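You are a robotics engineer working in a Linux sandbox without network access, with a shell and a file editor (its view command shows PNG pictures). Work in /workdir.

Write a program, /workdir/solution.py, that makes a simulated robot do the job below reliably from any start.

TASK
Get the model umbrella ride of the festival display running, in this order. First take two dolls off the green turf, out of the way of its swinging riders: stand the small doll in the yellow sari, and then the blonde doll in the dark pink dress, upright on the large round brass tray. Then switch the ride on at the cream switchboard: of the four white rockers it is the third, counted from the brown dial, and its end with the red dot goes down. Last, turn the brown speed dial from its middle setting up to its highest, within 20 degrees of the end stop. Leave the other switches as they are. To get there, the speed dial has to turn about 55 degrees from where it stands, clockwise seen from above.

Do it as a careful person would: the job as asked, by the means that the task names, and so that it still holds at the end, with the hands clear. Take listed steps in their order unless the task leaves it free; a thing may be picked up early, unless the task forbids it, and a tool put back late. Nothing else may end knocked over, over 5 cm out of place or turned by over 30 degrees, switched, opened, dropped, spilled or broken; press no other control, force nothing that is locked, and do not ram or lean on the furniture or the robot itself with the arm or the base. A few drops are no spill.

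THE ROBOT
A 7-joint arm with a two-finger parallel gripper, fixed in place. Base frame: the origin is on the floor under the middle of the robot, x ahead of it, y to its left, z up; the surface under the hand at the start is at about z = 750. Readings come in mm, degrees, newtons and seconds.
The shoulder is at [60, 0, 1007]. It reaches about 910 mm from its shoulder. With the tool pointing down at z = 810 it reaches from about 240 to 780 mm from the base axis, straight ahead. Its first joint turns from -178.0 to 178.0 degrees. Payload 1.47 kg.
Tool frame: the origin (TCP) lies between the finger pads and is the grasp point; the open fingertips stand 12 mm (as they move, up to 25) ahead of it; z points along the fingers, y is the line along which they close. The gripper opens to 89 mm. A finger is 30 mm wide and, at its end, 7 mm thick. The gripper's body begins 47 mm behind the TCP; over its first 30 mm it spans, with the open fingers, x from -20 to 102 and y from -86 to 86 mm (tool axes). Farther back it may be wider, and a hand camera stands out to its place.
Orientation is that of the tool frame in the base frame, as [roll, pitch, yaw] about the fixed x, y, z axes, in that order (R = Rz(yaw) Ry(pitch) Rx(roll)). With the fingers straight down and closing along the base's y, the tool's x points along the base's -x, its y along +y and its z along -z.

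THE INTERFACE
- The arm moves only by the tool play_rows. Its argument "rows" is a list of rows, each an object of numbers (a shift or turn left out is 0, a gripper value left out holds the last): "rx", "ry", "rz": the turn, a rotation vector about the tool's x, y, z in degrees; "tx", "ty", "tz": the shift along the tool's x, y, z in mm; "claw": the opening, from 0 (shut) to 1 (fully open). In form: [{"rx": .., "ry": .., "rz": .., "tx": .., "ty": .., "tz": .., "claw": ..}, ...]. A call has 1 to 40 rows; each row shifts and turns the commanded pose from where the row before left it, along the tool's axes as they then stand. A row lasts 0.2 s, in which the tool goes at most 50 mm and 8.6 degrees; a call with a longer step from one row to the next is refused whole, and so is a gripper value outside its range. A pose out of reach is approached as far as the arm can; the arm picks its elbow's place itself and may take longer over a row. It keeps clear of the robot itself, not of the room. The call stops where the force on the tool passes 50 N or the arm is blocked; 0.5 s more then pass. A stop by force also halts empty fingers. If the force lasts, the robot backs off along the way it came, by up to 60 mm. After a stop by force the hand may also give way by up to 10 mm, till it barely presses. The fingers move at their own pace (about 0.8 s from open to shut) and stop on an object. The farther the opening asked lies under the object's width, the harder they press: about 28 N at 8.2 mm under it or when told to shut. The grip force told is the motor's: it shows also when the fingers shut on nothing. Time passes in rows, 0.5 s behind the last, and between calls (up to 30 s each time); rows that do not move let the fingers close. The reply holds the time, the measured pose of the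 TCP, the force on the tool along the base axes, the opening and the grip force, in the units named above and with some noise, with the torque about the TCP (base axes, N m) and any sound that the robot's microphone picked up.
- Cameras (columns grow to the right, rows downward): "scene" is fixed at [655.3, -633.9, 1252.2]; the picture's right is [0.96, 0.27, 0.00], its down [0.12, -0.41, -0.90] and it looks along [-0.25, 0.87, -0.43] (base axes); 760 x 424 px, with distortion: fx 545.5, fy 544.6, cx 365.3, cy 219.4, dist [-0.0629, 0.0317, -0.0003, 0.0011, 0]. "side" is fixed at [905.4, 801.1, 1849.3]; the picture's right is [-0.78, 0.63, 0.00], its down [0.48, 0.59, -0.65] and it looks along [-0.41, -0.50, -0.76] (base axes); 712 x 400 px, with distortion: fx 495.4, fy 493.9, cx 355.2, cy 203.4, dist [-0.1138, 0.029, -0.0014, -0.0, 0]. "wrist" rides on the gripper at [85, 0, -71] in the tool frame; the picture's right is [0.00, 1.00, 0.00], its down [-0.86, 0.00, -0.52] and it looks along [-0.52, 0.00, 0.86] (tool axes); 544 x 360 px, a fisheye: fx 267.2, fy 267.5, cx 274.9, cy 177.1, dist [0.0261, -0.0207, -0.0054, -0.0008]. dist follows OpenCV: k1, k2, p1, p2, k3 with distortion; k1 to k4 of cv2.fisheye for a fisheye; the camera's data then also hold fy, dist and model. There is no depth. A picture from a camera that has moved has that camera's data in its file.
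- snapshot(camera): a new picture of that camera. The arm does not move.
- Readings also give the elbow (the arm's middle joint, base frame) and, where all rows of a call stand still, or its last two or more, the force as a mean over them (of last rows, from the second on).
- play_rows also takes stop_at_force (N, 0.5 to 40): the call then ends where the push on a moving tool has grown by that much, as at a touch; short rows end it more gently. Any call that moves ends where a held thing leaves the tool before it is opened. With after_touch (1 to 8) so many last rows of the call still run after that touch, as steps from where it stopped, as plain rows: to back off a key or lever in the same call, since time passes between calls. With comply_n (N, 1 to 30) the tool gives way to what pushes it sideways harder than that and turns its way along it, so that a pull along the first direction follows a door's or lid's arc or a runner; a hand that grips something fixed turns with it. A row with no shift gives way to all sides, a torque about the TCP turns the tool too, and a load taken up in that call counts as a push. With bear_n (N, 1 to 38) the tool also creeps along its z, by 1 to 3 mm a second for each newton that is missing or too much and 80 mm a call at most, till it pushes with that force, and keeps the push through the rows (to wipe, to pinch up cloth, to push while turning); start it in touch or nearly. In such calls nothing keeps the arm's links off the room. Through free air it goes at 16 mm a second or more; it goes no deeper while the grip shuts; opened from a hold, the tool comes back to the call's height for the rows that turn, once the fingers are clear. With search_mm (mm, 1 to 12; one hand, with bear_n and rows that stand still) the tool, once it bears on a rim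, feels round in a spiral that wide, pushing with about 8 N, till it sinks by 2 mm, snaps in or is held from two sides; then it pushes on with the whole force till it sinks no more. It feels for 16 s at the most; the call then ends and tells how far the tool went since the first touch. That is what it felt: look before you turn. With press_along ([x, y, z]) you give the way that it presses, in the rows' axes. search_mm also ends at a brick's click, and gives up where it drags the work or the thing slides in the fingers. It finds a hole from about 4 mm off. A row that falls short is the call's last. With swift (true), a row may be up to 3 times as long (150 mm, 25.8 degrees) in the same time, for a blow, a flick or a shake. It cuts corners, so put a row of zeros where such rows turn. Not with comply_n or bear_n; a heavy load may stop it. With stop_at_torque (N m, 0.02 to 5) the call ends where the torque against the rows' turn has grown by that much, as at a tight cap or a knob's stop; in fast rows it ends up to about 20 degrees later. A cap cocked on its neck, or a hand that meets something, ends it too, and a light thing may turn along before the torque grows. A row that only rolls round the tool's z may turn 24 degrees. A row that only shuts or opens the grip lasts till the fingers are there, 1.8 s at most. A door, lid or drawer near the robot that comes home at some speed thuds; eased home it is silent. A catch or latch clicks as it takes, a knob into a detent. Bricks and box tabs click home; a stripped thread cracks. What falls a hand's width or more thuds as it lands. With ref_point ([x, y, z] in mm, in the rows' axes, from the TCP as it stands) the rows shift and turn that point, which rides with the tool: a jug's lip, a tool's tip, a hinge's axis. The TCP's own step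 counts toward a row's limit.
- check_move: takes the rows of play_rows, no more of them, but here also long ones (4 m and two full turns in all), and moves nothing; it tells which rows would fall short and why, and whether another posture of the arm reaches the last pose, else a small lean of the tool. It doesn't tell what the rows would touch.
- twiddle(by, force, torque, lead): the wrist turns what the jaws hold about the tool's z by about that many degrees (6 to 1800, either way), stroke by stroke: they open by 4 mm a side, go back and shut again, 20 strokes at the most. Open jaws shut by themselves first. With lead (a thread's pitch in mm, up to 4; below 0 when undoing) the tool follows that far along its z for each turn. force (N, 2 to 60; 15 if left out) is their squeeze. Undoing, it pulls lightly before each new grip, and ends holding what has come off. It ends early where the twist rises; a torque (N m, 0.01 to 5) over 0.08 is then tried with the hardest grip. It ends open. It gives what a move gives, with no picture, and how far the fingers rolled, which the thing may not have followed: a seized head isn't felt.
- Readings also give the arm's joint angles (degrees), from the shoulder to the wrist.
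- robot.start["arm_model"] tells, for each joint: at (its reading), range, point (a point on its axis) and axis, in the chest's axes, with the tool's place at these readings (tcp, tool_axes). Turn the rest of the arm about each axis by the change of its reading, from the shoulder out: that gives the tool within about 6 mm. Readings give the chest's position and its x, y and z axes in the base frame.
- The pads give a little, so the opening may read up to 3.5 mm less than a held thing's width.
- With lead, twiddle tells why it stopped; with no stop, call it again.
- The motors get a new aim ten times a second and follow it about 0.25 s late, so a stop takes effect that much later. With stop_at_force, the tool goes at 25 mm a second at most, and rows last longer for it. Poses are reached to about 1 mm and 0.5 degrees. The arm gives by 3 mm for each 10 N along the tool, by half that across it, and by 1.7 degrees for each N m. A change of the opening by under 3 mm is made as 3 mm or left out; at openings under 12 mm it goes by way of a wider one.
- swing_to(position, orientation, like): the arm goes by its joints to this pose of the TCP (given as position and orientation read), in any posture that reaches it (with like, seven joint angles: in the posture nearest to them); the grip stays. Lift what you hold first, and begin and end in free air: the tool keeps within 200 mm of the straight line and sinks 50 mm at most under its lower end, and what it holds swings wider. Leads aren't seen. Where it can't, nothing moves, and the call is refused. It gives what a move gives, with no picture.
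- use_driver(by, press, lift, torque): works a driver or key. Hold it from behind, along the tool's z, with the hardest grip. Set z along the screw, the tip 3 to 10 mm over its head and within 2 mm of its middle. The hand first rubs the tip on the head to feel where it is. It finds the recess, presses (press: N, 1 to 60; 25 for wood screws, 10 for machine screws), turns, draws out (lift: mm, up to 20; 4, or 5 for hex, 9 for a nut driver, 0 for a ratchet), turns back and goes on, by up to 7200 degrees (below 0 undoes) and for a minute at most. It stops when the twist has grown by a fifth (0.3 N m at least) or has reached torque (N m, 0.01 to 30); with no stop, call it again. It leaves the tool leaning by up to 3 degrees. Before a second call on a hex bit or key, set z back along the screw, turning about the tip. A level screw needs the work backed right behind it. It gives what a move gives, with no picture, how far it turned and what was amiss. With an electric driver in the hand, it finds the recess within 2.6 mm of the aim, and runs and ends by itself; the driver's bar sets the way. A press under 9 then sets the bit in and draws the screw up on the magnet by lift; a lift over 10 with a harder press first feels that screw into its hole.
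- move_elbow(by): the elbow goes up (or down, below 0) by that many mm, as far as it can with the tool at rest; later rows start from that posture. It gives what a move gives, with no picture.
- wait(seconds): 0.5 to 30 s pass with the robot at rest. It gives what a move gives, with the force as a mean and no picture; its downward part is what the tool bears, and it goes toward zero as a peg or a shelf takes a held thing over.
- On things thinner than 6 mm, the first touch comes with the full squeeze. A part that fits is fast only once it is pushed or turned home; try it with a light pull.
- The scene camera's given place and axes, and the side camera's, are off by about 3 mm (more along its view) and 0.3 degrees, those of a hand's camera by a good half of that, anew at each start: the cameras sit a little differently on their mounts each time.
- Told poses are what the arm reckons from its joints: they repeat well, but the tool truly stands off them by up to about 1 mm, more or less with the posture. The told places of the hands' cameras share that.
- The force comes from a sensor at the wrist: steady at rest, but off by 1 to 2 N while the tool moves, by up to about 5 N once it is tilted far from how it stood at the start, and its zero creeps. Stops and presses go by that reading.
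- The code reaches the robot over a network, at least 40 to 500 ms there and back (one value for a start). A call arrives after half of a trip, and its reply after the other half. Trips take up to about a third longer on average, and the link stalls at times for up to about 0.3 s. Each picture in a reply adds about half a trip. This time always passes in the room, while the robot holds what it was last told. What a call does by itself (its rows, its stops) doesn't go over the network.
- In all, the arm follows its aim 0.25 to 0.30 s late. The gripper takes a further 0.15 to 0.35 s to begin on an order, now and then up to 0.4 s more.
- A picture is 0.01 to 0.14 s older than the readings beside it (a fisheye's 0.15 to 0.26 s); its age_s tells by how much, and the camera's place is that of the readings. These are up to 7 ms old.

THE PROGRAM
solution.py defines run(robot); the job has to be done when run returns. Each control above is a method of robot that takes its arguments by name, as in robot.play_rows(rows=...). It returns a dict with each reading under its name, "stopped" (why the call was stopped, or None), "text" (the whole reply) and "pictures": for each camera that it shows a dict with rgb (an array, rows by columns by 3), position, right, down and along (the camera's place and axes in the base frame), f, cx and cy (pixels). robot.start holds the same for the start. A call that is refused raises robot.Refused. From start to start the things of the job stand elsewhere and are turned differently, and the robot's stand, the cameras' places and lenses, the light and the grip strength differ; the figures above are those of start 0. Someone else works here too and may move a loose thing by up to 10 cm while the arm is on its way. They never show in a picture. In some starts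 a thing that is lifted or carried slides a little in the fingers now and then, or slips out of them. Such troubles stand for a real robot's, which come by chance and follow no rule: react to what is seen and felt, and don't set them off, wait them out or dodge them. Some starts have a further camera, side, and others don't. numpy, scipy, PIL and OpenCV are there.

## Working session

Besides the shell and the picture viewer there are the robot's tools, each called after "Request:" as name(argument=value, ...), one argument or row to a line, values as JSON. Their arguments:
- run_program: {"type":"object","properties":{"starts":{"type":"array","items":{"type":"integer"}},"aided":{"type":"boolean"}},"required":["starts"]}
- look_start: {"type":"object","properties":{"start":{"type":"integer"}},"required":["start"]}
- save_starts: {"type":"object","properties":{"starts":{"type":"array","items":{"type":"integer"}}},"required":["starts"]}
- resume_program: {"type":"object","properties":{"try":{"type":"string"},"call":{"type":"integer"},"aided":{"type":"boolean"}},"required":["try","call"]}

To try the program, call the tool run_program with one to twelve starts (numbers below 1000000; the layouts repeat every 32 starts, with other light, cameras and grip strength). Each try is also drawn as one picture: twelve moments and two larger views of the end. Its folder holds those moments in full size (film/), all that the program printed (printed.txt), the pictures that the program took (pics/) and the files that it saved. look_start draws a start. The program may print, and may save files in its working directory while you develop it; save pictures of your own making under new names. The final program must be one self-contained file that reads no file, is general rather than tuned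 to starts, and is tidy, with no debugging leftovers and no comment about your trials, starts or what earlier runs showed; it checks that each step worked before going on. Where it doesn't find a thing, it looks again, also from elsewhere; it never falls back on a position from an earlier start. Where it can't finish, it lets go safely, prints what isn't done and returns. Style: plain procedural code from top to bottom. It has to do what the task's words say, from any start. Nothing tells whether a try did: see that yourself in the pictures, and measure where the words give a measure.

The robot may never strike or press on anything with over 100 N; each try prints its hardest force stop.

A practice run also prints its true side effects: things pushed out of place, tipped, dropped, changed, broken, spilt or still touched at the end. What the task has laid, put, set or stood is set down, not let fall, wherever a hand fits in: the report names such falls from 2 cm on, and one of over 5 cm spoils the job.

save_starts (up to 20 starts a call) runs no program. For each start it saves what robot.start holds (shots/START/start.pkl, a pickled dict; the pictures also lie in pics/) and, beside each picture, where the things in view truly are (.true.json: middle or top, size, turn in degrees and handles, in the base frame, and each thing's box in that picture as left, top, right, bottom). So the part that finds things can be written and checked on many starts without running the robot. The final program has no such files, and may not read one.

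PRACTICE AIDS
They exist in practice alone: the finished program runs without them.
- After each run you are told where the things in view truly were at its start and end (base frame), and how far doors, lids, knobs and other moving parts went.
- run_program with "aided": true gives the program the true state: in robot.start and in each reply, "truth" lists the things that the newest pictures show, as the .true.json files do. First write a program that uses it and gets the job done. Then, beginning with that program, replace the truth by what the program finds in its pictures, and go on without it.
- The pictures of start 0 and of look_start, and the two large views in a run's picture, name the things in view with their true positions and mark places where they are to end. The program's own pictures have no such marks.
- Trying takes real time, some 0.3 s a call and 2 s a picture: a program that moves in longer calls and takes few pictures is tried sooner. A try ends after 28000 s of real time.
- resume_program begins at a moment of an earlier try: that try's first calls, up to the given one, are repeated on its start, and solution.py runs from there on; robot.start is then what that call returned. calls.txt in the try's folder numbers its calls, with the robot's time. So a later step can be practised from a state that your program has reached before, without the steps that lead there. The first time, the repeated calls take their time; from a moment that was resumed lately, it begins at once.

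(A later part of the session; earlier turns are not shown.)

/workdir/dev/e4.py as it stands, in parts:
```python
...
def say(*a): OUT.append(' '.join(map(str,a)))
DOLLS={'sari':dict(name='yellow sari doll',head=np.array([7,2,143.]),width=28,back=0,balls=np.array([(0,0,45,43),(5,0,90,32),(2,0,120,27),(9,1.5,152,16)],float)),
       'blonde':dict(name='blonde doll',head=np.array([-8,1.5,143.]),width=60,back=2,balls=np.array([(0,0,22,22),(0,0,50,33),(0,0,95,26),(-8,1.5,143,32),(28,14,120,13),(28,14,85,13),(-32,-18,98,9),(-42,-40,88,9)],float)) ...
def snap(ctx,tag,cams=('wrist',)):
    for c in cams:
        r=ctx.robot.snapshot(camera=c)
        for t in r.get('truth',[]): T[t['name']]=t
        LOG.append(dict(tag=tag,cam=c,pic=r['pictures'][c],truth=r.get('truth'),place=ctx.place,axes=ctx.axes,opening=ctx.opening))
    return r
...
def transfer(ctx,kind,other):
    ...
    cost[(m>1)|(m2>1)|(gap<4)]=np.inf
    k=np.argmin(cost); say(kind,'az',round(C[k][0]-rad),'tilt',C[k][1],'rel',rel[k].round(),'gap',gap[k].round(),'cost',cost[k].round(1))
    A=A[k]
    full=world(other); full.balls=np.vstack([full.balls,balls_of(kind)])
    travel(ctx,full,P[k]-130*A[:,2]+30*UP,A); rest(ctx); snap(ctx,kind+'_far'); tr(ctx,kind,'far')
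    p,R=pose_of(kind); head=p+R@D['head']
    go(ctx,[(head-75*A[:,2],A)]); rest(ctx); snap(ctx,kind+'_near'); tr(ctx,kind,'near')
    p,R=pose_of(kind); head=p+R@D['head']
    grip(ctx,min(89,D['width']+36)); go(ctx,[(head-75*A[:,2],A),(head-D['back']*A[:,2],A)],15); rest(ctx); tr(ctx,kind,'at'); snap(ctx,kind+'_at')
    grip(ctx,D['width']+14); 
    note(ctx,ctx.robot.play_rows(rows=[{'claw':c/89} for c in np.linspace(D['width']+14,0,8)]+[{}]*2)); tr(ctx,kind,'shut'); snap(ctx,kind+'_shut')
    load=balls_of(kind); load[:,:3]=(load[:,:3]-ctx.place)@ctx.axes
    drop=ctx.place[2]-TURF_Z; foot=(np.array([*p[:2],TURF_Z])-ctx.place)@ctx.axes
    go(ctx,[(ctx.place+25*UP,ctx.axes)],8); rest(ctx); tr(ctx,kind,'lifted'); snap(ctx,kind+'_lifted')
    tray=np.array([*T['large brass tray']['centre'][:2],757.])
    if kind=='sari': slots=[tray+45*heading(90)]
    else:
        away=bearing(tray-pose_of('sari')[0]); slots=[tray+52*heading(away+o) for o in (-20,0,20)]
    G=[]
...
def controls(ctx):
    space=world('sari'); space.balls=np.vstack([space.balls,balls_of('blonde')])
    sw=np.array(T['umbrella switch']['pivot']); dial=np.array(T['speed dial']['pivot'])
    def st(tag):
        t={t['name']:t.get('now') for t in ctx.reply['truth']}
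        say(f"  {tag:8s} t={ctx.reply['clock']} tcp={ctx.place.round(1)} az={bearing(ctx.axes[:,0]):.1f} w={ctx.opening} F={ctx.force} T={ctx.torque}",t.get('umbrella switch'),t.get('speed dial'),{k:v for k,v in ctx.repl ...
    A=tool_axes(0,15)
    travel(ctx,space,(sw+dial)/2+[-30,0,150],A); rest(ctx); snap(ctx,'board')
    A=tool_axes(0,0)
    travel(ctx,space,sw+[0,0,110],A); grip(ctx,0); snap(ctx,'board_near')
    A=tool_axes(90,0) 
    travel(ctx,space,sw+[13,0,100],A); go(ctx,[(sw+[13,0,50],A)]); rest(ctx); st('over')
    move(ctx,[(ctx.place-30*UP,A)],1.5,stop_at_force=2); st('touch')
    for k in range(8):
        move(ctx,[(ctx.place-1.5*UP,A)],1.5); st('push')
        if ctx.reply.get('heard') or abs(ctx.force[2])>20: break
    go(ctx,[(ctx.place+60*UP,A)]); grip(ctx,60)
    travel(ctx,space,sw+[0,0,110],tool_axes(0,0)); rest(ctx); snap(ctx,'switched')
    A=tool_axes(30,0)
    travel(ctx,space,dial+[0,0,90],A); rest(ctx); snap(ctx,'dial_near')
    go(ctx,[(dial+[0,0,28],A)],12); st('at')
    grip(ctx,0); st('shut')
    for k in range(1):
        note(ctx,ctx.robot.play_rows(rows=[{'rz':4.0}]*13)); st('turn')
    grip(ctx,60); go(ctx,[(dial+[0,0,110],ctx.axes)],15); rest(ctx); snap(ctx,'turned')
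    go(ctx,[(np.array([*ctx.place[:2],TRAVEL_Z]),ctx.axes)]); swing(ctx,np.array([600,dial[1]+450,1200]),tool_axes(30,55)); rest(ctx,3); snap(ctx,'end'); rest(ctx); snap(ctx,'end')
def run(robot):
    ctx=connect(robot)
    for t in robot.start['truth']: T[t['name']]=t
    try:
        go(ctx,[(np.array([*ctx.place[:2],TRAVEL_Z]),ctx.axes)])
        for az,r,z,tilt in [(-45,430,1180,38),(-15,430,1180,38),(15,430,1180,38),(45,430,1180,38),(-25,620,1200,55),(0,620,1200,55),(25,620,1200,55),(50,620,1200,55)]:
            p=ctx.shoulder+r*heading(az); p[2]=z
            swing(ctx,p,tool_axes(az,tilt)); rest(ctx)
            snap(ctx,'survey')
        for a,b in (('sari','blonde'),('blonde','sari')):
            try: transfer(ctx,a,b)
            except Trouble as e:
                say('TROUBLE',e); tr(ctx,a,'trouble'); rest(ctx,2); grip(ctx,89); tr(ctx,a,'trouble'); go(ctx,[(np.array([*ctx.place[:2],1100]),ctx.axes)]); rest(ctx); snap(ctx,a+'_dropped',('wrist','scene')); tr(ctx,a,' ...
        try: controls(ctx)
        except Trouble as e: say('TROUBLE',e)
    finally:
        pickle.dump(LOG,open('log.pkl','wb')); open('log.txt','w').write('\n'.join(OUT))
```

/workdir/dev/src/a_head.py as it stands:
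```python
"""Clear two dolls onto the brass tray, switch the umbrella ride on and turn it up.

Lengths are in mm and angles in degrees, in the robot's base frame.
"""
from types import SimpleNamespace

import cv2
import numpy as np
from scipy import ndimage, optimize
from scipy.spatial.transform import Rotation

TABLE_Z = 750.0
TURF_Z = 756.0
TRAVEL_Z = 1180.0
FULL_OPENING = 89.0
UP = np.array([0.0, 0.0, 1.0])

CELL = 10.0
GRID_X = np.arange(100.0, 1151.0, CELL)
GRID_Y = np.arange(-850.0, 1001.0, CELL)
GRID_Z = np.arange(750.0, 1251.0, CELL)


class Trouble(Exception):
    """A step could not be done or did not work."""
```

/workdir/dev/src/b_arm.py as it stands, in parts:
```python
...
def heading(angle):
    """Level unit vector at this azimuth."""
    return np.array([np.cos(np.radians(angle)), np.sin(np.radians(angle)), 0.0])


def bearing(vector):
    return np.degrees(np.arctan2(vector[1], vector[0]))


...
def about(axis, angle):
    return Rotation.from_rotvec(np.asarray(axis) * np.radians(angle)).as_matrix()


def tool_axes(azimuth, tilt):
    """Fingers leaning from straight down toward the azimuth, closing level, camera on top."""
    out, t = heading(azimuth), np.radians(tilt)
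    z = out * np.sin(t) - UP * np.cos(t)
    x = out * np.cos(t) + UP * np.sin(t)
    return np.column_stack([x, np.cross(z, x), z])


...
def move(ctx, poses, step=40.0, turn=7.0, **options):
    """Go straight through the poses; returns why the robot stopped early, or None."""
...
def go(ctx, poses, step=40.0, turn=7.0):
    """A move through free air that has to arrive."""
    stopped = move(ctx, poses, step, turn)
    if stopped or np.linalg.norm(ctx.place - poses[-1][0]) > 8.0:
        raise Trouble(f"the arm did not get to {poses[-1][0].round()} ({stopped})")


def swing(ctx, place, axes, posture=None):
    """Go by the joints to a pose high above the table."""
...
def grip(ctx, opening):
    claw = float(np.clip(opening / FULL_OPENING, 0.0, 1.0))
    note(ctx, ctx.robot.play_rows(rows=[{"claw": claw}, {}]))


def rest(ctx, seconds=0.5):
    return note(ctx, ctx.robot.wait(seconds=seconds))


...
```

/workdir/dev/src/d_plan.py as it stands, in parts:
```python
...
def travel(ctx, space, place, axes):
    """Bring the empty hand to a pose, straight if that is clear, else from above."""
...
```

Request:
run_program(
  starts=[1,2,3,4,5,6],
  aided=true,
)

```text
start 1: the program ran to its end; ended at 158 s after 123 calls; force stops 1, the hardest at 50 N; side effects: doll pink tipped; picture: runs/009_start1/film.png
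truly, at the start (base frame, mm): yellow sari doll middle [656.0, 614.0, 841.0], turned -142.0 degrees; large brass tray middle [317.0, 358.0, 760.0], turned 5.0 degrees; blonde doll middle [849.0, 289.0, 842.0], turned 164.0 degrees; umbrella switch middle [574.0, 68.0, 802.0], turned to -0.0 degrees (shut 0.0, open 24.0); speed dial middle [575.0, -93.0, 813.0], turned to 60.0 degrees (shut 0.0, open 120.0); lights switch middle [576.0, -26.0, 802.0], turned to 24.0 degrees (shut 0.0, open 24.0); carousel switch middle [574.0, 21.0, 802.0], turned to -0.0 degrees (shut 0.0, open 24.0); sponge middle [300.0, -140.0, 766.0]; ride switchboard plug middle [596.0, -370.0, 835.0], turned -90.0 degrees; ride switchboard cord middle [569.0, -274.0, 765.0]; spray bottle trigger middle [412.0, -485.0, 975.0], turned to -0.0 degrees (shut 0.0, open 20.0); swing switch middle [575.0, 115.0, 802.0], turned to -0.0 degrees (shut 0.0, open 24.0); spray bottle middle [400.0, -450.0, 885.0], turned 110.0 degrees
truly, at the end (base frame, mm): yellow sari doll middle [316.0, 415.0, 839.0], turned 166.0 degrees; large brass tray middle [317.0, 358.0, 760.0], turned 5.0 degrees; blonde doll middle [669.0, 348.0, 785.0], turned -38.0 degrees; umbrella switch middle [576.0, 68.0, 802.0], turned to 24.0 degrees (shut 0.0, open 24.0); speed dial middle [575.0, -93.0, 813.0], turned to 111.7 degrees (shut 0.0, open 120.0); umbrella ride canopy middle [812.0, 519.0, 1041.0], turned to 6060.1 degrees (shut 0.0, open 360.0); floral-frocked doll rider middle [754.0, 454.0, 869.0], turned to 7.1 degrees (shut -70.0, open 70.0); rose-frocked doll rider middle [732.0, 554.0, 869.0], turned to 7.1 degrees (shut -70.0, open 70.0); small potted plant middle [525.0, 286.0, 825.0], turned -90.0 degrees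; blonde doll's right arm middle [640.0, 366.0, 775.0], turned to 35.7 degrees (shut 0.0, open 130.0); grey-frocked doll rider middle [856.0, 443.0, 869.0], turned to 7.1 degrees (shut -70.0, open 70.0); blonde doll's left arm middle [686.0, 335.0, 782.0], turned to 1.5 degrees (shut 0.0, open 130.0)
truly, parts that move: umbrella switch turns from 0 (shut) to 24 (open) degrees: -0 at the start, -0 to 24 on the way, 24 at the end; speed dial turns from 0 (shut) to 120 (open) degrees: 60 at the start, 60 to 111.7 on the way, 111.7 at the end; lights switch turns from 0 (shut) to 24 (open) degrees: 24 at the start, 24 to 24 on the way, 24 at the end; carousel switch turns from 0 (shut) to 24 (open) degrees: -0 at the start, -0 to -0 on the way, -0 at the end; spray bottle trigger turns from 0 (shut) to 20 (open) degrees: -0 at the start, -0 to -0 on the way, -0 at the end; swing switch turns from 0 (shut) to 24 (open) degrees: -0 at the start, -0 to -0 on the way, -0 at the end; canopy tassel turns from -60 (shut) to 60 (open) degrees: 0 at the start, 0 to 0 on the way, 0 at the end; umbrella ride canopy turns from 0 (shut) to 360 (open) degrees: -0 at the start, -0 to 6060.1 on the way, 6060.1 at the end

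start 2: the program ran to its end; ended at 168 s after 126 calls; force stops 0; side effects: none; picture: runs/009_start2/film.png
truly, at the start (base frame, mm): yellow sari doll middle [622.0, 311.0, 841.0], turned -40.0 degrees; large brass tray middle [302.0, -194.0, 760.0], turned -93.0 degrees; blonde doll middle [883.0, -120.0, 842.0], turned -26.0 degrees; umbrella switch middle [574.0, -332.0, 802.0], turned to -0.0 degrees (shut 0.0, open 24.0); speed dial middle [575.0, -493.0, 813.0], turned to 60.0 degrees (shut 0.0, open 120.0); swing switch middle [574.0, -285.0, 802.0], turned to -0.0 degrees (shut 0.0, open 24.0); carousel switch middle [574.0, -379.0, 802.0], turned to -0.0 degrees (shut 0.0, open 24.0); lights switch middle [576.0, -426.0, 802.0], turned to 24.0 degrees (shut 0.0, open 24.0); small potted plant middle [573.0, -51.0, 825.0], turned -90.0 degrees
truly, at the end (base frame, mm): yellow sari doll middle [297.0, -160.0, 839.0], turned 44.0 degrees; large brass tray middle [302.0, -194.0, 760.0], turned -93.0 degrees; blonde doll middle [310.0, -247.0, 840.0], turned 154.0 degrees; umbrella switch middle [576.0, -332.0, 802.0], turned to 24.0 degrees (shut 0.0, open 24.0); speed dial middle [575.0, -493.0, 813.0], turned to 111.6 degrees (shut 0.0, open 120.0); lights switch middle [576.0, -426.0, 802.0], turned to 24.0 degrees (shut 0.0, open 24.0); carousel switch middle [574.0, -379.0, 802.0], turned to -0.0 degrees (shut 0.0, open 24.0); ride switchboard cord middle [569.0, -674.0, 765.0]; swing switch middle [574.0, -285.0, 802.0], turned to -0.0 degrees (shut 0.0, open 24.0); ride switchboard plug middle [596.0, -770.0, 835.0], turned -90.0 degrees; sponge middle [300.0, -540.0, 766.0]; blonde doll's right arm middle [347.0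, -245.0, 849.0], turned to 61.9 degrees (shut 0.0, open 130.0); blonde doll's left arm middle [291.0, -234.0, 839.0], turned to 6.0 degrees (shut 0.0, open 130.0); spray bottle middle [400.0, -850.0, 885.0], turned 110.0 degrees; small potted plant middle [573.0, -51.0, 825.0], turned -90.0 degrees; spray bottle trigger middle [413.0, -884.0, 975.0], turned to -0.0 degrees (shut 0.0, open 20.0)
truly, parts that move: umbrella switch turns from 0 (shut) to 24 (open) degrees: -0 at the start, -0 to 24 on the way, 24 at the end; speed dial turns from 0 (shut) to 120 (open) degrees: 60 at the start, 60 to 111.6 on the way, 111.6 at the end; swing switch turns from 0 (shut) to 24 (open) degrees: -0 at the start, -0 to -0 on the way, -0 at the end; carousel switch turns from 0 (shut) to 24 (open) degrees: -0 at the start, -0 to -0 on the way, -0 at the end; lights switch turns from 0 (shut) to 24 (open) degrees: 24 at the start, 24 to 24 on the way, 24 at the end; canopy tassel turns from -60 (shut) to 60 (open) degrees: 0 at the start, 0 to 0 on the way, 0 at the end; umbrella ride canopy turns from 0 (shut) to 360 (open) degrees: -0 at the start, -0 to -0 on the way, -0 at the end; rose-frocked doll rider turns from -70 (shut) to 70 (open) degrees: -0 at the start, -0 to -0 on the way, -0 at the end

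start 3: the program ran to its end; ended at 167 s after 134 calls; force stops 0; side effects: none; picture: runs/009_start3/film.png
truly, at the start (base frame, mm): yellow sari doll middle [544.0, 532.0, 841.0], turned -77.0 degrees; large brass tray middle [371.0, 136.0, 760.0], turned 11.0 degrees; blonde doll middle [876.0, 310.0, 842.0], turned 134.0 degrees; umbrella switch middle [574.0, 18.0, 802.0], turned to -0.0 degrees (shut 0.0, open 24.0); speed dial middle [575.0, -143.0, 813.0], turned to 60.0 degrees (shut 0.0, open 120.0)
truly, at the end (base frame, mm): yellow sari doll middle [340.0, 195.0, 839.0], turned -60.0 degrees; large brass tray middle [371.0, 136.0, 760.0], turned 11.0 degrees; blonde doll middle [398.0, 91.0, 840.0], turned -149.0 degrees; umbrella switch middle [576.0, 18.0, 802.0], turned to 24.0 degrees (shut 0.0, open 24.0); speed dial middle [575.0, -143.0, 813.0], turned to 112.3 degrees (shut 0.0, open 120.0); umbrella ride canopy middle [812.0, 469.0, 1041.0], turned to 5754.3 degrees (shut 0.0, open 360.0); rose-frocked doll rider middle [736.0, 424.0, 869.0], turned to 7.1 degrees (shut -70.0, open 70.0); floral-frocked doll rider middle [831.0, 383.0, 869.0], turned to 7.1 degrees (shut -70.0, open 70.0); small potted plant middle [620.0, 236.0, 825.0], turned -90.0 degrees; blue-frocked doll rider middle [747.0, 527.0, 869.0], turned to 7.1 degrees (shut -70.0, open 70.0); blonde doll's right arm middle [417.0, 123.0, 849.0], turned to 61.9 degrees (shut 0.0, open 130.0)
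truly, parts that move: umbrella switch turns from 0 (shut) to 24 (open) degrees: -0 at the start, -0 to 24 on the way, 24 at the end; speed dial turns from 0 (shut) to 120 (open) degrees: 60 at the start, 60 to 112.3 on the way, 112.3 at the end; spray bottle trigger turns from 0 (shut) to 20 (open) degrees: -0 at the start, -0 to -0 on the way, -0 at the end; lights switch turns from 0 (shut) to 24 (open) degrees: 24 at the start, 24 to 24 on the way, 24 at the end; carousel switch turns from 0 (shut) to 24 (open) degrees: -0 at the start, -0 to -0 on the way, -0 at the end; swing switch turns from 0 (shut) to 24 (open) degrees: -0 at the start, -0 to -0 on the way, -0 at the end; umbrella ride canopy turns from 0 (shut) to 360 (open) degrees: -0 at the start, -0 to 5754.3 on the way, 5754.3 at the end; rose-frocked doll rider turns from -70 (shut) to 70 (open) degrees: -0 at the start, -0 to 7.1 on the way, 7.1 at the end

start 4: the program ran to its end; ended at 155 s after 117 calls; force stops 0; side effects: none; picture: runs/009_start4/film.png
truly, at the start (base frame, mm): yellow sari doll middle [711.0, 444.0, 841.0], turned 100.0 degrees; large brass tray middle [357.0, -144.0, 760.0], turned -96.0 degrees; blonde doll middle [859.0, -115.0, 842.0], turned -80.0 degrees; umbrella switch middle [624.0, -282.0, 802.0], turned to -0.0 degrees (shut 0.0, open 24.0); speed dial middle [625.0, -443.0, 813.0], turned to 60.0 degrees (shut 0.0, open 120.0); small potted plant middle [623.0, 35.0, 825.0], turned -90.0 degrees; umbrella ride canopy middle [862.0, 169.0, 1041.0], turned to -0.0 degrees (shut 0.0, open 360.0)
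truly, at the end (base frame, mm): yellow sari doll middle [354.0, -96.0, 839.0], turned -18.0 degrees; large brass tray middle [357.0, -144.0, 760.0], turned -96.0 degrees; blonde doll middle [360.0, -196.0, 840.0], turned 145.0 degrees; umbrella switch middle [625.0, -282.0, 802.0], turned to 24.0 degrees (shut 0.0, open 24.0); speed dial middle [625.0, -443.0, 813.0], turned to 60.0 degrees (shut 0.0, open 120.0); carousel switch middle [624.0, -329.0, 802.0], turned to -0.0 degrees (shut 0.0, open 24.0); swing switch middle [624.0, -235.0, 802.0], turned to -0.0 degrees (shut 0.0, open 24.0); lights switch middle [625.0, -376.0, 802.0], turned to 24.0 degrees (shut 0.0, open 24.0); blonde doll's right arm middle [397.0, -201.0, 849.0], turned to 61.9 degrees (shut 0.0, open 130.0); small potted plant middle [623.0, 35.0, 825.0], turned -90.0 degrees; blonde doll's left arm middle [344.0, -181.0, 839.0], turned to 6.0 degrees (shut 0.0, open 130.0); ride switchboard cord middle [619.0, -624.0, 765.0]; sponge middle [350.0, -490.0, 766.0]; blue-frocked doll rider middle [830.0, 98.0, 868.0], turned to 3.2 degrees (shut -70.0, open 70.0)
truly, parts that move: umbrella switch turns from 0 (shut) to 24 (open) degrees: -0 at the start, -0 to 24 on the way, 24 at the end; speed dial turns from 0 (shut) to 120 (open) degrees: 60 at the start, 60 to 60 on the way, 60 at the end; umbrella ride canopy turns from 0 (shut) to 360 (open) degrees: -0 at the start, -0 to -0 on the way, -0 at the end; swing switch turns from 0 (shut) to 24 (open) degrees: -0 at the start, -0 to -0 on the way, -0 at the end; canopy tassel turns from -60 (shut) to 60 (open) degrees: 0 at the start, 0 to 0 on the way, 0 at the end; carousel switch turns from 0 (shut) to 24 (open) degrees: -0 at the start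, -0 to -0 on the way, -0 at the end; lights switch turns from 0 (shut) to 24 (open) degrees: 24 at the start, 24 to 24 on the way, 24 at the end; blonde doll's right arm turns from 0 (shut) to 130 (open) degrees: 62 at the start, 61.9 to 62 on the way, 61.9 at the end

start 5: the program ran to its end; ended at 216 s after 134 calls; force stops 1, the hardest at 50 N; side effects: none; picture: runs/009_start5/film.png
truly, at the start (base frame, mm): yellow sari doll middle [559.0, 419.0, 841.0], turned 75.0 degrees; large brass tray middle [312.0, 386.0, 760.0], turned 154.0 degrees; blonde doll middle [864.0, 61.0, 842.0], turned 170.0 degrees; umbrella switch middle [574.0, 18.0, 802.0], turned to -0.0 degrees (shut 0.0, open 24.0); speed dial middle [575.0, -143.0, 813.0], turned to 60.0 degrees (shut 0.0, open 120.0); sponge middle [300.0, -190.0, 766.0]; lights switch middle [576.0, -76.0, 802.0], turned to 24.0 degrees (shut 0.0, open 24.0); carousel switch middle [574.0, -29.0, 802.0], turned to -0.0 degrees (shut 0.0, open 24.0)
truly, at the end (base frame, mm): yellow sari doll middle [308.0, 429.0, 839.0], turned 114.0 degrees; large brass tray middle [312.0, 386.0, 760.0], turned 154.0 degrees; blonde doll middle [317.0, 334.0, 840.0], turned -85.0 degrees; umbrella switch middle [576.0, 18.0, 802.0], turned to 24.0 degrees (shut 0.0, open 24.0); speed dial middle [575.0, -143.0, 813.0], turned to 111.8 degrees (shut 0.0, open 120.0); canopy tassel middle [803.0, 399.0, 1005.0], turned to 4.8 degrees (shut -60.0, open 60.0); umbrella ride canopy middle [812.0, 469.0, 1041.0], turned to 7233.8 degrees (shut 0.0, open 360.0); rose-frocked doll rider middle [782.0, 387.0, 869.0], turned to 7.1 degrees (shut -70.0, open 70.0); blue-frocked doll rider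 middle [724.0, 472.0, 869.0], turned to 7.1 degrees (shut -70.0, open 70.0); small potted plant middle [658.0, 237.0, 825.0], turned -90.0 degrees; black-hatted doll rider middle [789.0, 551.0, 885.0], turned to 7.3 degrees (shut -70.0, open 70.0); floral-frocked doll rider middle [881.0, 415.0, 869.0], turned to 7.1 degrees (shut -70.0, open 70.0)
truly, parts that move: umbrella switch turns from 0 (shut) to 24 (open) degrees: -0 at the start, -0 to 24 on the way, 24 at the end; speed dial turns from 0 (shut) to 120 (open) degrees: 60 at the start, 59.9 to 111.8 on the way, 111.8 at the end; lights switch turns from 0 (shut) to 24 (open) degrees: 24 at the start, 24 to 24 on the way, 24 at the end; carousel switch turns from 0 (shut) to 24 (open) degrees: -0 at the start, -0 to -0 on the way, -0 at the end; swing switch turns from 0 (shut) to 24 (open) degrees: -0 at the start, -0 to -0 on the way, -0 at the end; spray bottle trigger turns from 0 (shut) to 20 (open) degrees: -0 at the start, -0 to -0 on the way, -0 at the end; blonde doll's left arm turns from 0 (shut) to 130 (open) degrees: 6 at the start, 6 to 6 on the way, 6 at the end; blonde doll's right arm turns from 0 (shut) to 130 (open) degrees: 62 at the start, 61.9 to 62 on the way, 61.9 at the end

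start 6: the program ran to its end; ended at 160 s after 129 calls; force stops 0; side effects: none; picture: runs/009_start6/film.png
truly, at the start (base frame, mm): yellow sari doll middle [609.0, 333.0, 841.0], turned 124.0 degrees; large brass tray middle [298.0, 103.0, 760.0], turned 177.0 degrees; blonde doll middle [779.0, 6.0, 842.0], turned 38.0 degrees; umbrella switch middle [574.0, -232.0, 802.0], turned to -0.0 degrees (shut 0.0, open 24.0); speed dial middle [575.0, -393.0, 813.0], turned to 60.0 degrees (shut 0.0, open 120.0); sponge middle [300.0, -440.0, 766.0]; carousel switch middle [574.0, -279.0, 802.0], turned to -0.0 degrees (shut 0.0, open 24.0); lights switch middle [575.0, -326.0, 802.0], turned to 24.0 degrees (shut 0.0, open 24.0); swing switch middle [574.0, -185.0, 802.0], turned to -0.0 degrees (shut 0.0, open 24.0)
truly, at the end (base frame, mm): yellow sari doll middle [293.0, 148.0, 839.0], turned -121.0 degrees; large brass tray middle [298.0, 103.0, 760.0], turned 177.0 degrees; blonde doll middle [302.0, 52.0, 840.0], turned 127.0 degrees; umbrella switch middle [575.0, -232.0, 802.0], turned to 24.0 degrees (shut 0.0, open 24.0); speed dial middle [575.0, -393.0, 813.0], turned to 111.5 degrees (shut 0.0, open 120.0); lights switch middle [575.0, -326.0, 802.0], turned to 24.0 degrees (shut 0.0, open 24.0); carousel switch middle [574.0, -279.0, 802.0], turned to -0.0 degrees (shut 0.0, open 24.0); swing switch middle [574.0, -185.0, 802.0], turned to -0.0 degrees (shut 0.0, open 24.0); ride switchboard cord middle [569.0, -574.0, 765.0]; ride switchboard plug middle [595.0, -670.0, 835.0], turned -90.0 degrees; sponge middle [300.0, -440.0, 766.0]; small potted plant middle [535.0, -14.0, 825.0], turned -90.0 degrees; spray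 bottle trigger middle [412.0, -785.0, 975.0], turned to -0.0 degrees (shut 0.0, open 20.0)
truly, parts that move: umbrella switch turns from 0 (shut) to 24 (open) degrees: -0 at the start, -0 to 24 on the way, 24 at the end; speed dial turns from 0 (shut) to 120 (open) degrees: 60 at the start, 59.9 to 111.5 on the way, 111.5 at the end; carousel switch turns from 0 (shut) to 24 (open) degrees: -0 at the start, -0 to -0 on the way, -0 at the end; lights switch turns from 0 (shut) to 24 (open) degrees: 24 at the start, 24 to 24 on the way, 24 at the end; swing switch turns from 0 (shut) to 24 (open) degrees: -0 at the start, -0 to -0 on the way, -0 at the end; canopy tassel turns from -60 (shut) to 60 (open) degrees: 0 at the start, 0 to 0 on the way, 0 at the end; blonde doll's right arm turns from 0 (shut) to 130 (open) degrees: 62 at the start, 61.9 to 62 on the way, 61.9 at the end; canopy tassel turns from -60 (shut) to 60 (open) degrees: 0 at the start, 0 to 0 on the way, 0 at the end
```

```bash
cd /workdir; for i in 1 2 3 4 5 6; do echo == $i; grep -E "^sari|^blonde|shut .*tilt|lifted|TROU|trouble|done|turn " runs/009_start$i/log.txt | sed 's/F=\[[^]]*\]//; s/\.0\b//g' | cut -c1-130; done
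```

```text
== 1
sari az -20 tilt 50 rel 78 gap 35 cost 1.5
  shut     t=47.4 tcp=[652. 608. 903.] w=17.5 g=17  | [659, 606, 846] yaw -144 tilt 9 z [755, 937] [] 
  lifted   t=50.1 tcp=[652. 609. 924.] w=17.5 g=16.9  | [659, 606, 867] yaw -143 tilt 9 z [775, 958] [] 
  done     t=71.5 tcp=[246. 425. 960.] w=88.5 g=0.1  | [316, 415, 839] yaw 166 tilt 0 z [754, 924] [] 
blonde az -10 tilt 50 rel 116 gap 63 cost 0.7
  shut     t=92.3 tcp=[854. 285. 901.] w=58.4 g=25.6  | [849, 287, 842] yaw 164 tilt 1 z [756, 929] [] 
  lifted   t=95.1 tcp=[854. 285. 926.] w=58.4 g=25.2  | [849, 288, 867] yaw 164 tilt 1 z [780, 954] [] 
TROUBLE the arm did not get to [ 854.  285. 1091.] (stopped in row 7: the held thing left the tool; the commanded pose is now the 
  trouble  t=97.9 tcp=[ 855.  284. 1069.] w=2.1 g=2.2  | [669, 348, 785] yaw -38 tilt 89 z [751, 819] ['heard: thud'] stopped in r
  trouble  t=102.6 tcp=[ 855.  284. 1069.] w=88.5 g=0.1  | [669, 348, 785] yaw -38 tilt 89 z [751, 819] [] 
  trouble  t=104.7 tcp=[ 854.  284. 1100.] w=88.5 g=0  | [669, 348, 785] yaw -38 tilt 89 z [751, 819] [] 
  turn     t=143.4 tcp=[574.6 -92.8 825.3] az=-21.9 w=37.4  T=[ 0.13 -0.05  0.02] 24 111.6 {} 
== 2
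sari az 0 tilt 30 rel 158 gap 50 cost 0
  shut     t=46.8 tcp=[629. 308. 898.] w=20.7 g=26.4  | [620, 305, 845] yaw -31 tilt 7 z [755, 935] [] 
  lifted   t=49.6 tcp=[629. 307. 924.] w=20.7 g=25.8  | [620, 305, 870] yaw -31 tilt 7 z [780, 960] [] 
  done     t=71.4 tcp=[ 317. -185.  974.] w=88.7 g=0.1  | [297, -160, 839] yaw 44 tilt 0 z [754, 924] [] 
blonde az 10 tilt 40 rel 118 gap 55 cost 0.2
  shut     t=92.1 tcp=[ 876. -115.  901.] w=58.5 g=27.8  | [884, -119, 842] yaw -26 tilt 1 z [756, 929] [] 
  lifted   t=95.4 tcp=[ 876. -115.  925.] w=58.5 g=27.1  | [884, -119, 866] yaw -26 tilt 1 z [779, 952] [] 
  done     t=120 tcp=[ 375. -248.  968.] w=88.4 g=0  | [310, -247, 840] yaw 154 tilt 0 z [754, 926] [] 
  turn     t=164.2 tcp=[ 574.  -492.3  826.4] az=-22.1 w=37.7  T=[0.28 0.06 0.02] 24 111.5 {} 
TROUBLE the arm did not get to [ 575. -493.  908.] (None)
== 3
sari az 0 tilt 30 rel 34 gap 91 cost 0
  shut     t=44.1 tcp=[548. 525. 901.] w=28.9 g=22.4  | [546, 529, 843] yaw -75 tilt 4 z [755, 932] [] 
  lifted   t=47.3 tcp=[548. 525. 925.] w=14.4 g=27.9  | [550, 540, 844] yaw -97 tilt 5 z [754, 933] [] 
  done     t=66 tcp=[ 381.  135. 1001.] w=88.9 g=0  | [340, 195, 839] yaw -60 tilt 0 z [754, 924] [] 
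blonde az 20 tilt 60 rel 176 gap 28 cost 6.9
  shut     t=85.3 tcp=[880. 302. 902.] w=58.1 g=27.9  | [872, 307, 843] yaw 152 tilt 5 z [754, 933] [] 
  lifted   t=87.9 tcp=[880. 302. 925.] w=58.1 g=27.2  | [872, 307, 866] yaw 152 tilt 5 z [777, 955] [] 
  done     t=111 tcp=[418.  11. 946.] w=88.5 g=0.1  | [398, 91, 840] yaw -149 tilt 0 z [754, 926] [] 
  turn     t=153.5 tcp=[ 575.  -143.9  825.5] az=-22 w=37.4  T=[ 0.16 -0.02  0.03] 24 112.2 {} 
== 4
sari az -20 tilt 30 rel 5 gap 40 cost 0.3
  shut     t=45.3 tcp=[708. 451. 900.] w=28.4 g=23.6  | [709, 448, 843] yaw 100 tilt 4 z [754, 932] [] 
  lifted   t=48.1 tcp=[708. 451. 923.] w=28.4 g=23.5  | [709, 448, 866] yaw 100 tilt 4 z [777, 955] [] 
  done     t=73.5 tcp=[376. -54. 973.] w=88.8 g=0  | [354, -96, 839] yaw -18 tilt 0 z [754, 924] [] 
blonde az -30 tilt 40 rel 132 gap 52 cost 0.8
  shut     t=93 tcp=[ 858. -106.  901.] w=58.4 g=27.1  | [860, -114, 842] yaw -80 tilt 1 z [756, 928] [] 
  lifted   t=95.7 tcp=[ 858. -106.  926.] w=58.4 g=26.8  | [860, -115, 867] yaw -80 tilt 1 z [780, 953] [] 
  done     t=118.8 tcp=[ 425. -195.  968.] w=88 g=0.1  | [360, -196, 840] yaw 145 tilt 0 z [754, 926] [] 
TROUBLE no clear way to [ 625. -443.  888.]
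== 5
sari az 40 tilt 30 rel 96 gap 43 cost 0.5
  shut     t=57.9 tcp=[559. 427. 903.] w=24 g=18.7  | [556, 419, 841] yaw 67 tilt 1 z [756, 927] [] stopped in row 9: the force on
  lifted   t=61.7 tcp=[559. 428. 928.] w=21.6 g=17  | [555, 420, 866] yaw 68 tilt 2 z [780, 953] [] 
  done     t=85.8 tcp=[334. 401. 980.] w=88.8 g=0  | [308, 429, 839] yaw 114 tilt 0 z [754, 924] [] 
blonde az 0 tilt 40 rel 104 gap 84 cost 0.2
  shut     t=112.8 tcp=[870.  59. 901.] w=58.4 g=19.4  | [864, 60, 842] yaw 170 tilt 1 z [756, 928] [] 
  lifted   t=116.5 tcp=[870.  58. 925.] w=58.4 g=19.3  | [864, 59, 867] yaw 170 tilt 1 z [781, 953] [] 
  done     t=144.9 tcp=[336. 286. 968.] w=88.4 g=0  | [317, 334, 840] yaw -85 tilt 0 z [754, 926] [] 
  turn     t=198.3 tcp=[ 575.1 -142.8  826.3] az=-22.1 w=37.6  T=[-0.41  0.13 -0.02] 24 111.8 {} 
== 6
sari az 0 tilt 30 rel 178 gap 87 cost 0
  shut     t=41.9 tcp=[604. 337. 898.] w=29.6 g=25.7  | [606, 337, 843] yaw 125 tilt 2 z [756, 929] [] 
  lifted   t=44.5 tcp=[603. 337. 923.] w=29.6 g=25.1  | [606, 337, 867] yaw 125 tilt 2 z [781, 954] [] 
  done     t=66.2 tcp=[327. 112. 974.] w=88.8 g=0  | [293, 148, 839] yaw -121 tilt 0 z [754, 924] [] 
blonde az 40 tilt 30 rel 92 gap 73 cost 0.7
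  shut     t=85.1 tcp=[771.   2. 902.] w=58.5 g=26.9  | [778, 7, 842] yaw 38 tilt 1 z [756, 928] [] 
  lifted   t=87.7 tcp=[771.   2. 926.] w=58.5 g=27.1  | [779, 7, 866] yaw 38 tilt 1 z [780, 952] [] 
  done     t=110.8 tcp=[336.  10. 976.] w=88.8 g=0.1  | [302, 52, 840] yaw 127 tilt 0 z [754, 926] [] 
  turn     t=153.2 tcp=[ 575.4 -392.9  826.2] az=-21.6 w=37.7  T=[ 0.47 -0.1   0.01] 24 111.3 {} 
TROUBLE the arm did not get to [ 575. -393. 1180.] (None)
```

```bash
cd /workdir; for i in 1 3; do echo == $i; sed -n 4,15p runs/009_start$i/log.txt | sed 's/\.0\b//g' | cut -c1-150; done; grep "at  \|shut" runs/009_start5/log.txt | head -2 | cut -c1-220; python3 - <<'E'
import re,glob,numpy as np
for f in sorted(glob.glob('/workdir/runs/00[679]*/log.txt')):
    out=[]
    for l in open(f):
        m=re.match(r'\s+(shut|lifted|carry|touch)\s+t=\S+ tcp=\[([^\]]*)\] w=(\S+).*\| \[([^\]]*)\] yaw \S+ tilt (\S+)',l)
        if m: out.append(f"{m[1][0]}{float(m[2].split()[2])-float(m[4].split(',')[2]):.0f}")
    print(f[14:24],' '.join(out))
E
```

```text
== 1
  at       t=41 tcp=[651. 608. 899.] w=64 g=0.1 F=[0.7 0.4 0.9] | [656, 614, 841] yaw -142 tilt 0 z [756, 926] [] 
  shut     t=47.4 tcp=[652. 608. 903.] w=17.5 g=17 F=[ 0.  -0.1  7.1] | [659, 606, 846] yaw -144 tilt 9 z [755, 937] [] 
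  lifted   t=50.1 tcp=[652. 609. 924.] w=17.5 g=16.9 F=[ 0.8  0.5 -0.2] | [659, 606, 867] yaw -143 tilt 9 z [775, 958] [] 
  route [3.  3.  3.1] [[652, 609, 943], [445, 565, 943], [310, 402, 943], [310, 402, 939]] [-64, -87, -109, -109]
  carry    t=51.7 tcp=[652. 608. 943.] w=17.5 g=17.1 F=[ 0.7  0.8 -0.1] | [659, 606, 886] yaw -143 tilt 9 z [794, 978] [] 
  carry    t=54.4 tcp=[445. 564. 943.] w=17.5 g=16.8 F=[0.8 0.5 0. ] | [451, 559, 886] yaw -166 tilt 9 z [794, 978] [] 
  carry    t=57 tcp=[310. 403. 943.] w=17.1 g=16.6 F=[0.3 0.5 0.3] | [314, 396, 885] yaw 170 tilt 10 z [795, 976] [] 
  carry    t=57.9 tcp=[311. 402. 939.] w=17.1 g=16.2 F=[0.1 0.6 0.1] | [314, 395, 882] yaw 170 tilt 10 z [790, 973] [] 
  touch    t=63.4 tcp=[311. 403. 902.] w=17.5 g=17.3 F=[1.2 2.6 2.7] | [314, 396, 845] yaw 171 tilt 10 z [753, 937] [] stopped in row 17: the force on
  touch    t=64.5 tcp=[311. 402. 902.] w=17.5 g=16.4 F=[0.3 0.8 0.1] | [314, 395, 844] yaw 171 tilt 10 z [753, 936] [] 
  open     t=68 tcp=[311. 403. 902.] w=47.9 g=0.1 F=[0.2 0.6 1.2] | [316, 413, 839] yaw 165 tilt 0 z [754, 924] [] 
  done     t=71.5 tcp=[246. 425. 960.] w=88.5 g=0.1 F=[0.3 0.8 0.7] | [316, 415, 839] yaw 166 tilt 0 z [754, 924] [] 
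== 3
  at       t=38.3 tcp=[548. 525. 899.] w=64 g=0.1 F=[ 0.1 -0.3  0. ] | [544, 532, 841] yaw -77 tilt 0 z [756, 926] [] 
  shut     t=44.1 tcp=[548. 525. 901.] w=28.9 g=22.4 F=[ 0.4 -1.5  4.6] | [546, 529, 843] yaw -75 tilt 4 z [755, 932] [] 
  lifted   t=47.3 tcp=[548. 525. 925.] w=14.4 g=27.9 F=[ 0.3 -0.8  2.7] | [550, 540, 844] yaw -97 tilt 5 z [754, 933] [] 
  route [2.8 2.8 2.9] [[548, 525, 941], [400, 382, 941], [379, 179, 941], [379, 179, 937]] [-43, -21, 2, 2]
  carry    t=48.6 tcp=[548. 525. 939.] w=12.5 g=27.9 F=[ 0.  -0.1 -0.7] | [547, 547, 859] yaw -104 tilt 13 z [764, 954] [] 
  carry    t=51.4 tcp=[400. 382. 941.] w=12.5 g=28.3 F=[-0.1  0.  -1.3] | [391, 403, 862] yaw -83 tilt 13 z [766, 957] [] 
  carry    t=54 tcp=[378. 178. 941.] w=12.5 g=27.8 F=[ 0.  0. -1.] | [363, 194, 862] yaw -61 tilt 13 z [766, 957] [] 
  carry    t=54.8 tcp=[379. 179. 936.] w=12.5 g=28.1 F=[ 0.4 -0.1 -1. ] | [363, 194, 857] yaw -61 tilt 13 z [762, 953] [] 
  touch    t=58.2 tcp=[378. 179. 922.] w=12.5 g=28.5 F=[0.2 0.  0.3] | [363, 194, 844] yaw -61 tilt 13 z [748, 939] [] stopped in row 8: the force on 
  touch    t=59.3 tcp=[378. 179. 922.] w=12.5 g=27.9 F=[0.2 0.2 0. ] | [363, 194, 844] yaw -61 tilt 13 z [748, 939] [] 
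  open     t=62.3 tcp=[378. 179. 922.] w=42.9 g=0.2 F=[ 0.3  0.  -0.3] | [356, 195, 843] yaw -61 tilt 10 z [750, 936] [] 
  done     t=66 tcp=[ 381.  135. 1001.] w=88.9 g=0 F=[ 0.2 -0.1 -0.2] | [340, 195, 839] yaw -60 tilt 0 z [754, 924] [] 
  at       t=51.2 tcp=[559. 426. 899.] w=64.0 g=0.1 F=[ 0.  -0.4 -1.1] | [559.0, 419.0, 841.0] yaw 75.0 tilt 0 z [756.0, 926.0] [] 
  shut     t=57.9 tcp=[559. 427. 903.] w=24.0 g=18.7 F=[0.4 0.2 0. ] | [556.0, 419.0, 841.0] yaw 67.0 tilt 1 z [756.0, 927.0] [] stopped in row 9: the force on the tool passed its limit at 
007_start1 s71 l72 c71
007_start1 s72 l71 c71 c71 c71 c71 t71 t71 s57 l57 c57 c58 c57 c58 t57 t57
009_start1 s57 l57 c57 c57 c58 c57 t57 t58 s59 l59
009_start2 s53 l54 c53 c54 c53 c53 t53 t53 s59 l59 c59 c59 c59 c59 t59 t59
009_start3 s58 l81 c80 c79 c79 c79 t78 t78 s59 l59 c59 c59 c59 c59 t59 t59
009_start4 s57 l57 c57 c58 c57 c57 t54 t54 s59 l59 c59 c59 c59 c59 t59 t59
009_start5 s62 l62 c61 c61 c61 c61 t62 t62 s59 l58 c58 c59 c58 c59 t59 t59
009_start6 s55 l56 c56 c56 c56 c56 t55 t55 s60 l60 c59 c59 c59 c59 t59 t59
```

```bash
cd /workdir/dev; python3 - <<'E'
s=open('e4.py').read()
s=s.replace("head=np.array([7,2,143.]),width=28,back=0","head=np.array([4,2,153.]),width=22,back=5")
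i=s.index("    A=tool_axes(0,15)\n"); j=s.index("def run(robot)")
s=s[:i]+'''    A=tool_axes(0,25)
    travel(ctx,space,(sw+dial)/2+[-50,0,130],A); rest(ctx); snap(ctx,'board')
    A=tool_axes(0,15); edge=A@[-15,0,25]
    travel(ctx,space,sw+[10,0,75]-edge,A); grip(ctx,0); snap(ctx,'board_near')
    go(ctx,[(sw+[10,0,22]-edge,A)]); rest(ctx); st('over')
    move(ctx,[(ctx.place-22*UP,A)],1.5,stop_at_force=2); st('touch')
    for k in range(8):
        move(ctx,[(ctx.place-2*UP,A)],2); st('push')
        if ctx.reply.get('heard') or abs(ctx.force[2])>20: break
    go(ctx,[(sw+[10,0,75]-edge,A)]); rest(ctx); snap(ctx,'switched'); grip(ctx,62)
    rad=bearing(dial-ctx.shoulder)
    A=tool_axes(rad+26,15)
    travel(ctx,space,dial+[0,0,31]-70*A[:,2],A); rest(ctx); snap(ctx,'dial_near')
    c=dial+[0,0,20]
    go(ctx,[(c-10*A[:,2],A)],12); st('at')
    grip(ctx,0); st('shut')
    p0,a0=ctx.place,ctx.axes
    move(ctx,[(c+about(UP,-k)@(p0-c),about(UP,-k)@a0) for k in np.linspace(4,55,14)]); st('turn')
    grip(ctx,62); go(ctx,[(ctx.place-60*ctx.axes[:,2],ctx.axes)],15); rest(ctx); snap(ctx,'turned')
    travel(ctx,space,ctx.shoulder+470*heading(rad+20)+120*UP,tool_axes(rad+20,35)); swing(ctx,np.array([600,dial[1]+450,1200]),tool_axes(30,55)); rest(ctx,3); snap(ctx,'end'); rest(ctx); snap(ctx,'end')
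'''+s[j:]
s=s.replace("snap(ctx,kind+'_at')","").replace("snap(ctx,kind+'_shut')","")
open('e4.py','w').write(s)
E
cat src/a_head.py src/b_arm.py src/d_plan.py e4.py > ../solution.py
cat > brief.sh <<'E'
for d in "$@"; do echo == $d; grep -E "^sari|^blonde|shut .*tilt|TROU|trouble|turn |open" $d/log.txt | sed -E 's/(F|T|tcp)=\[[^]]*\]//g; s/\.0\b//g; s/ +/ /g; s/z \[.*\] \[\]//' | cut -c1-100; done
E
```

```text
(no output)
```

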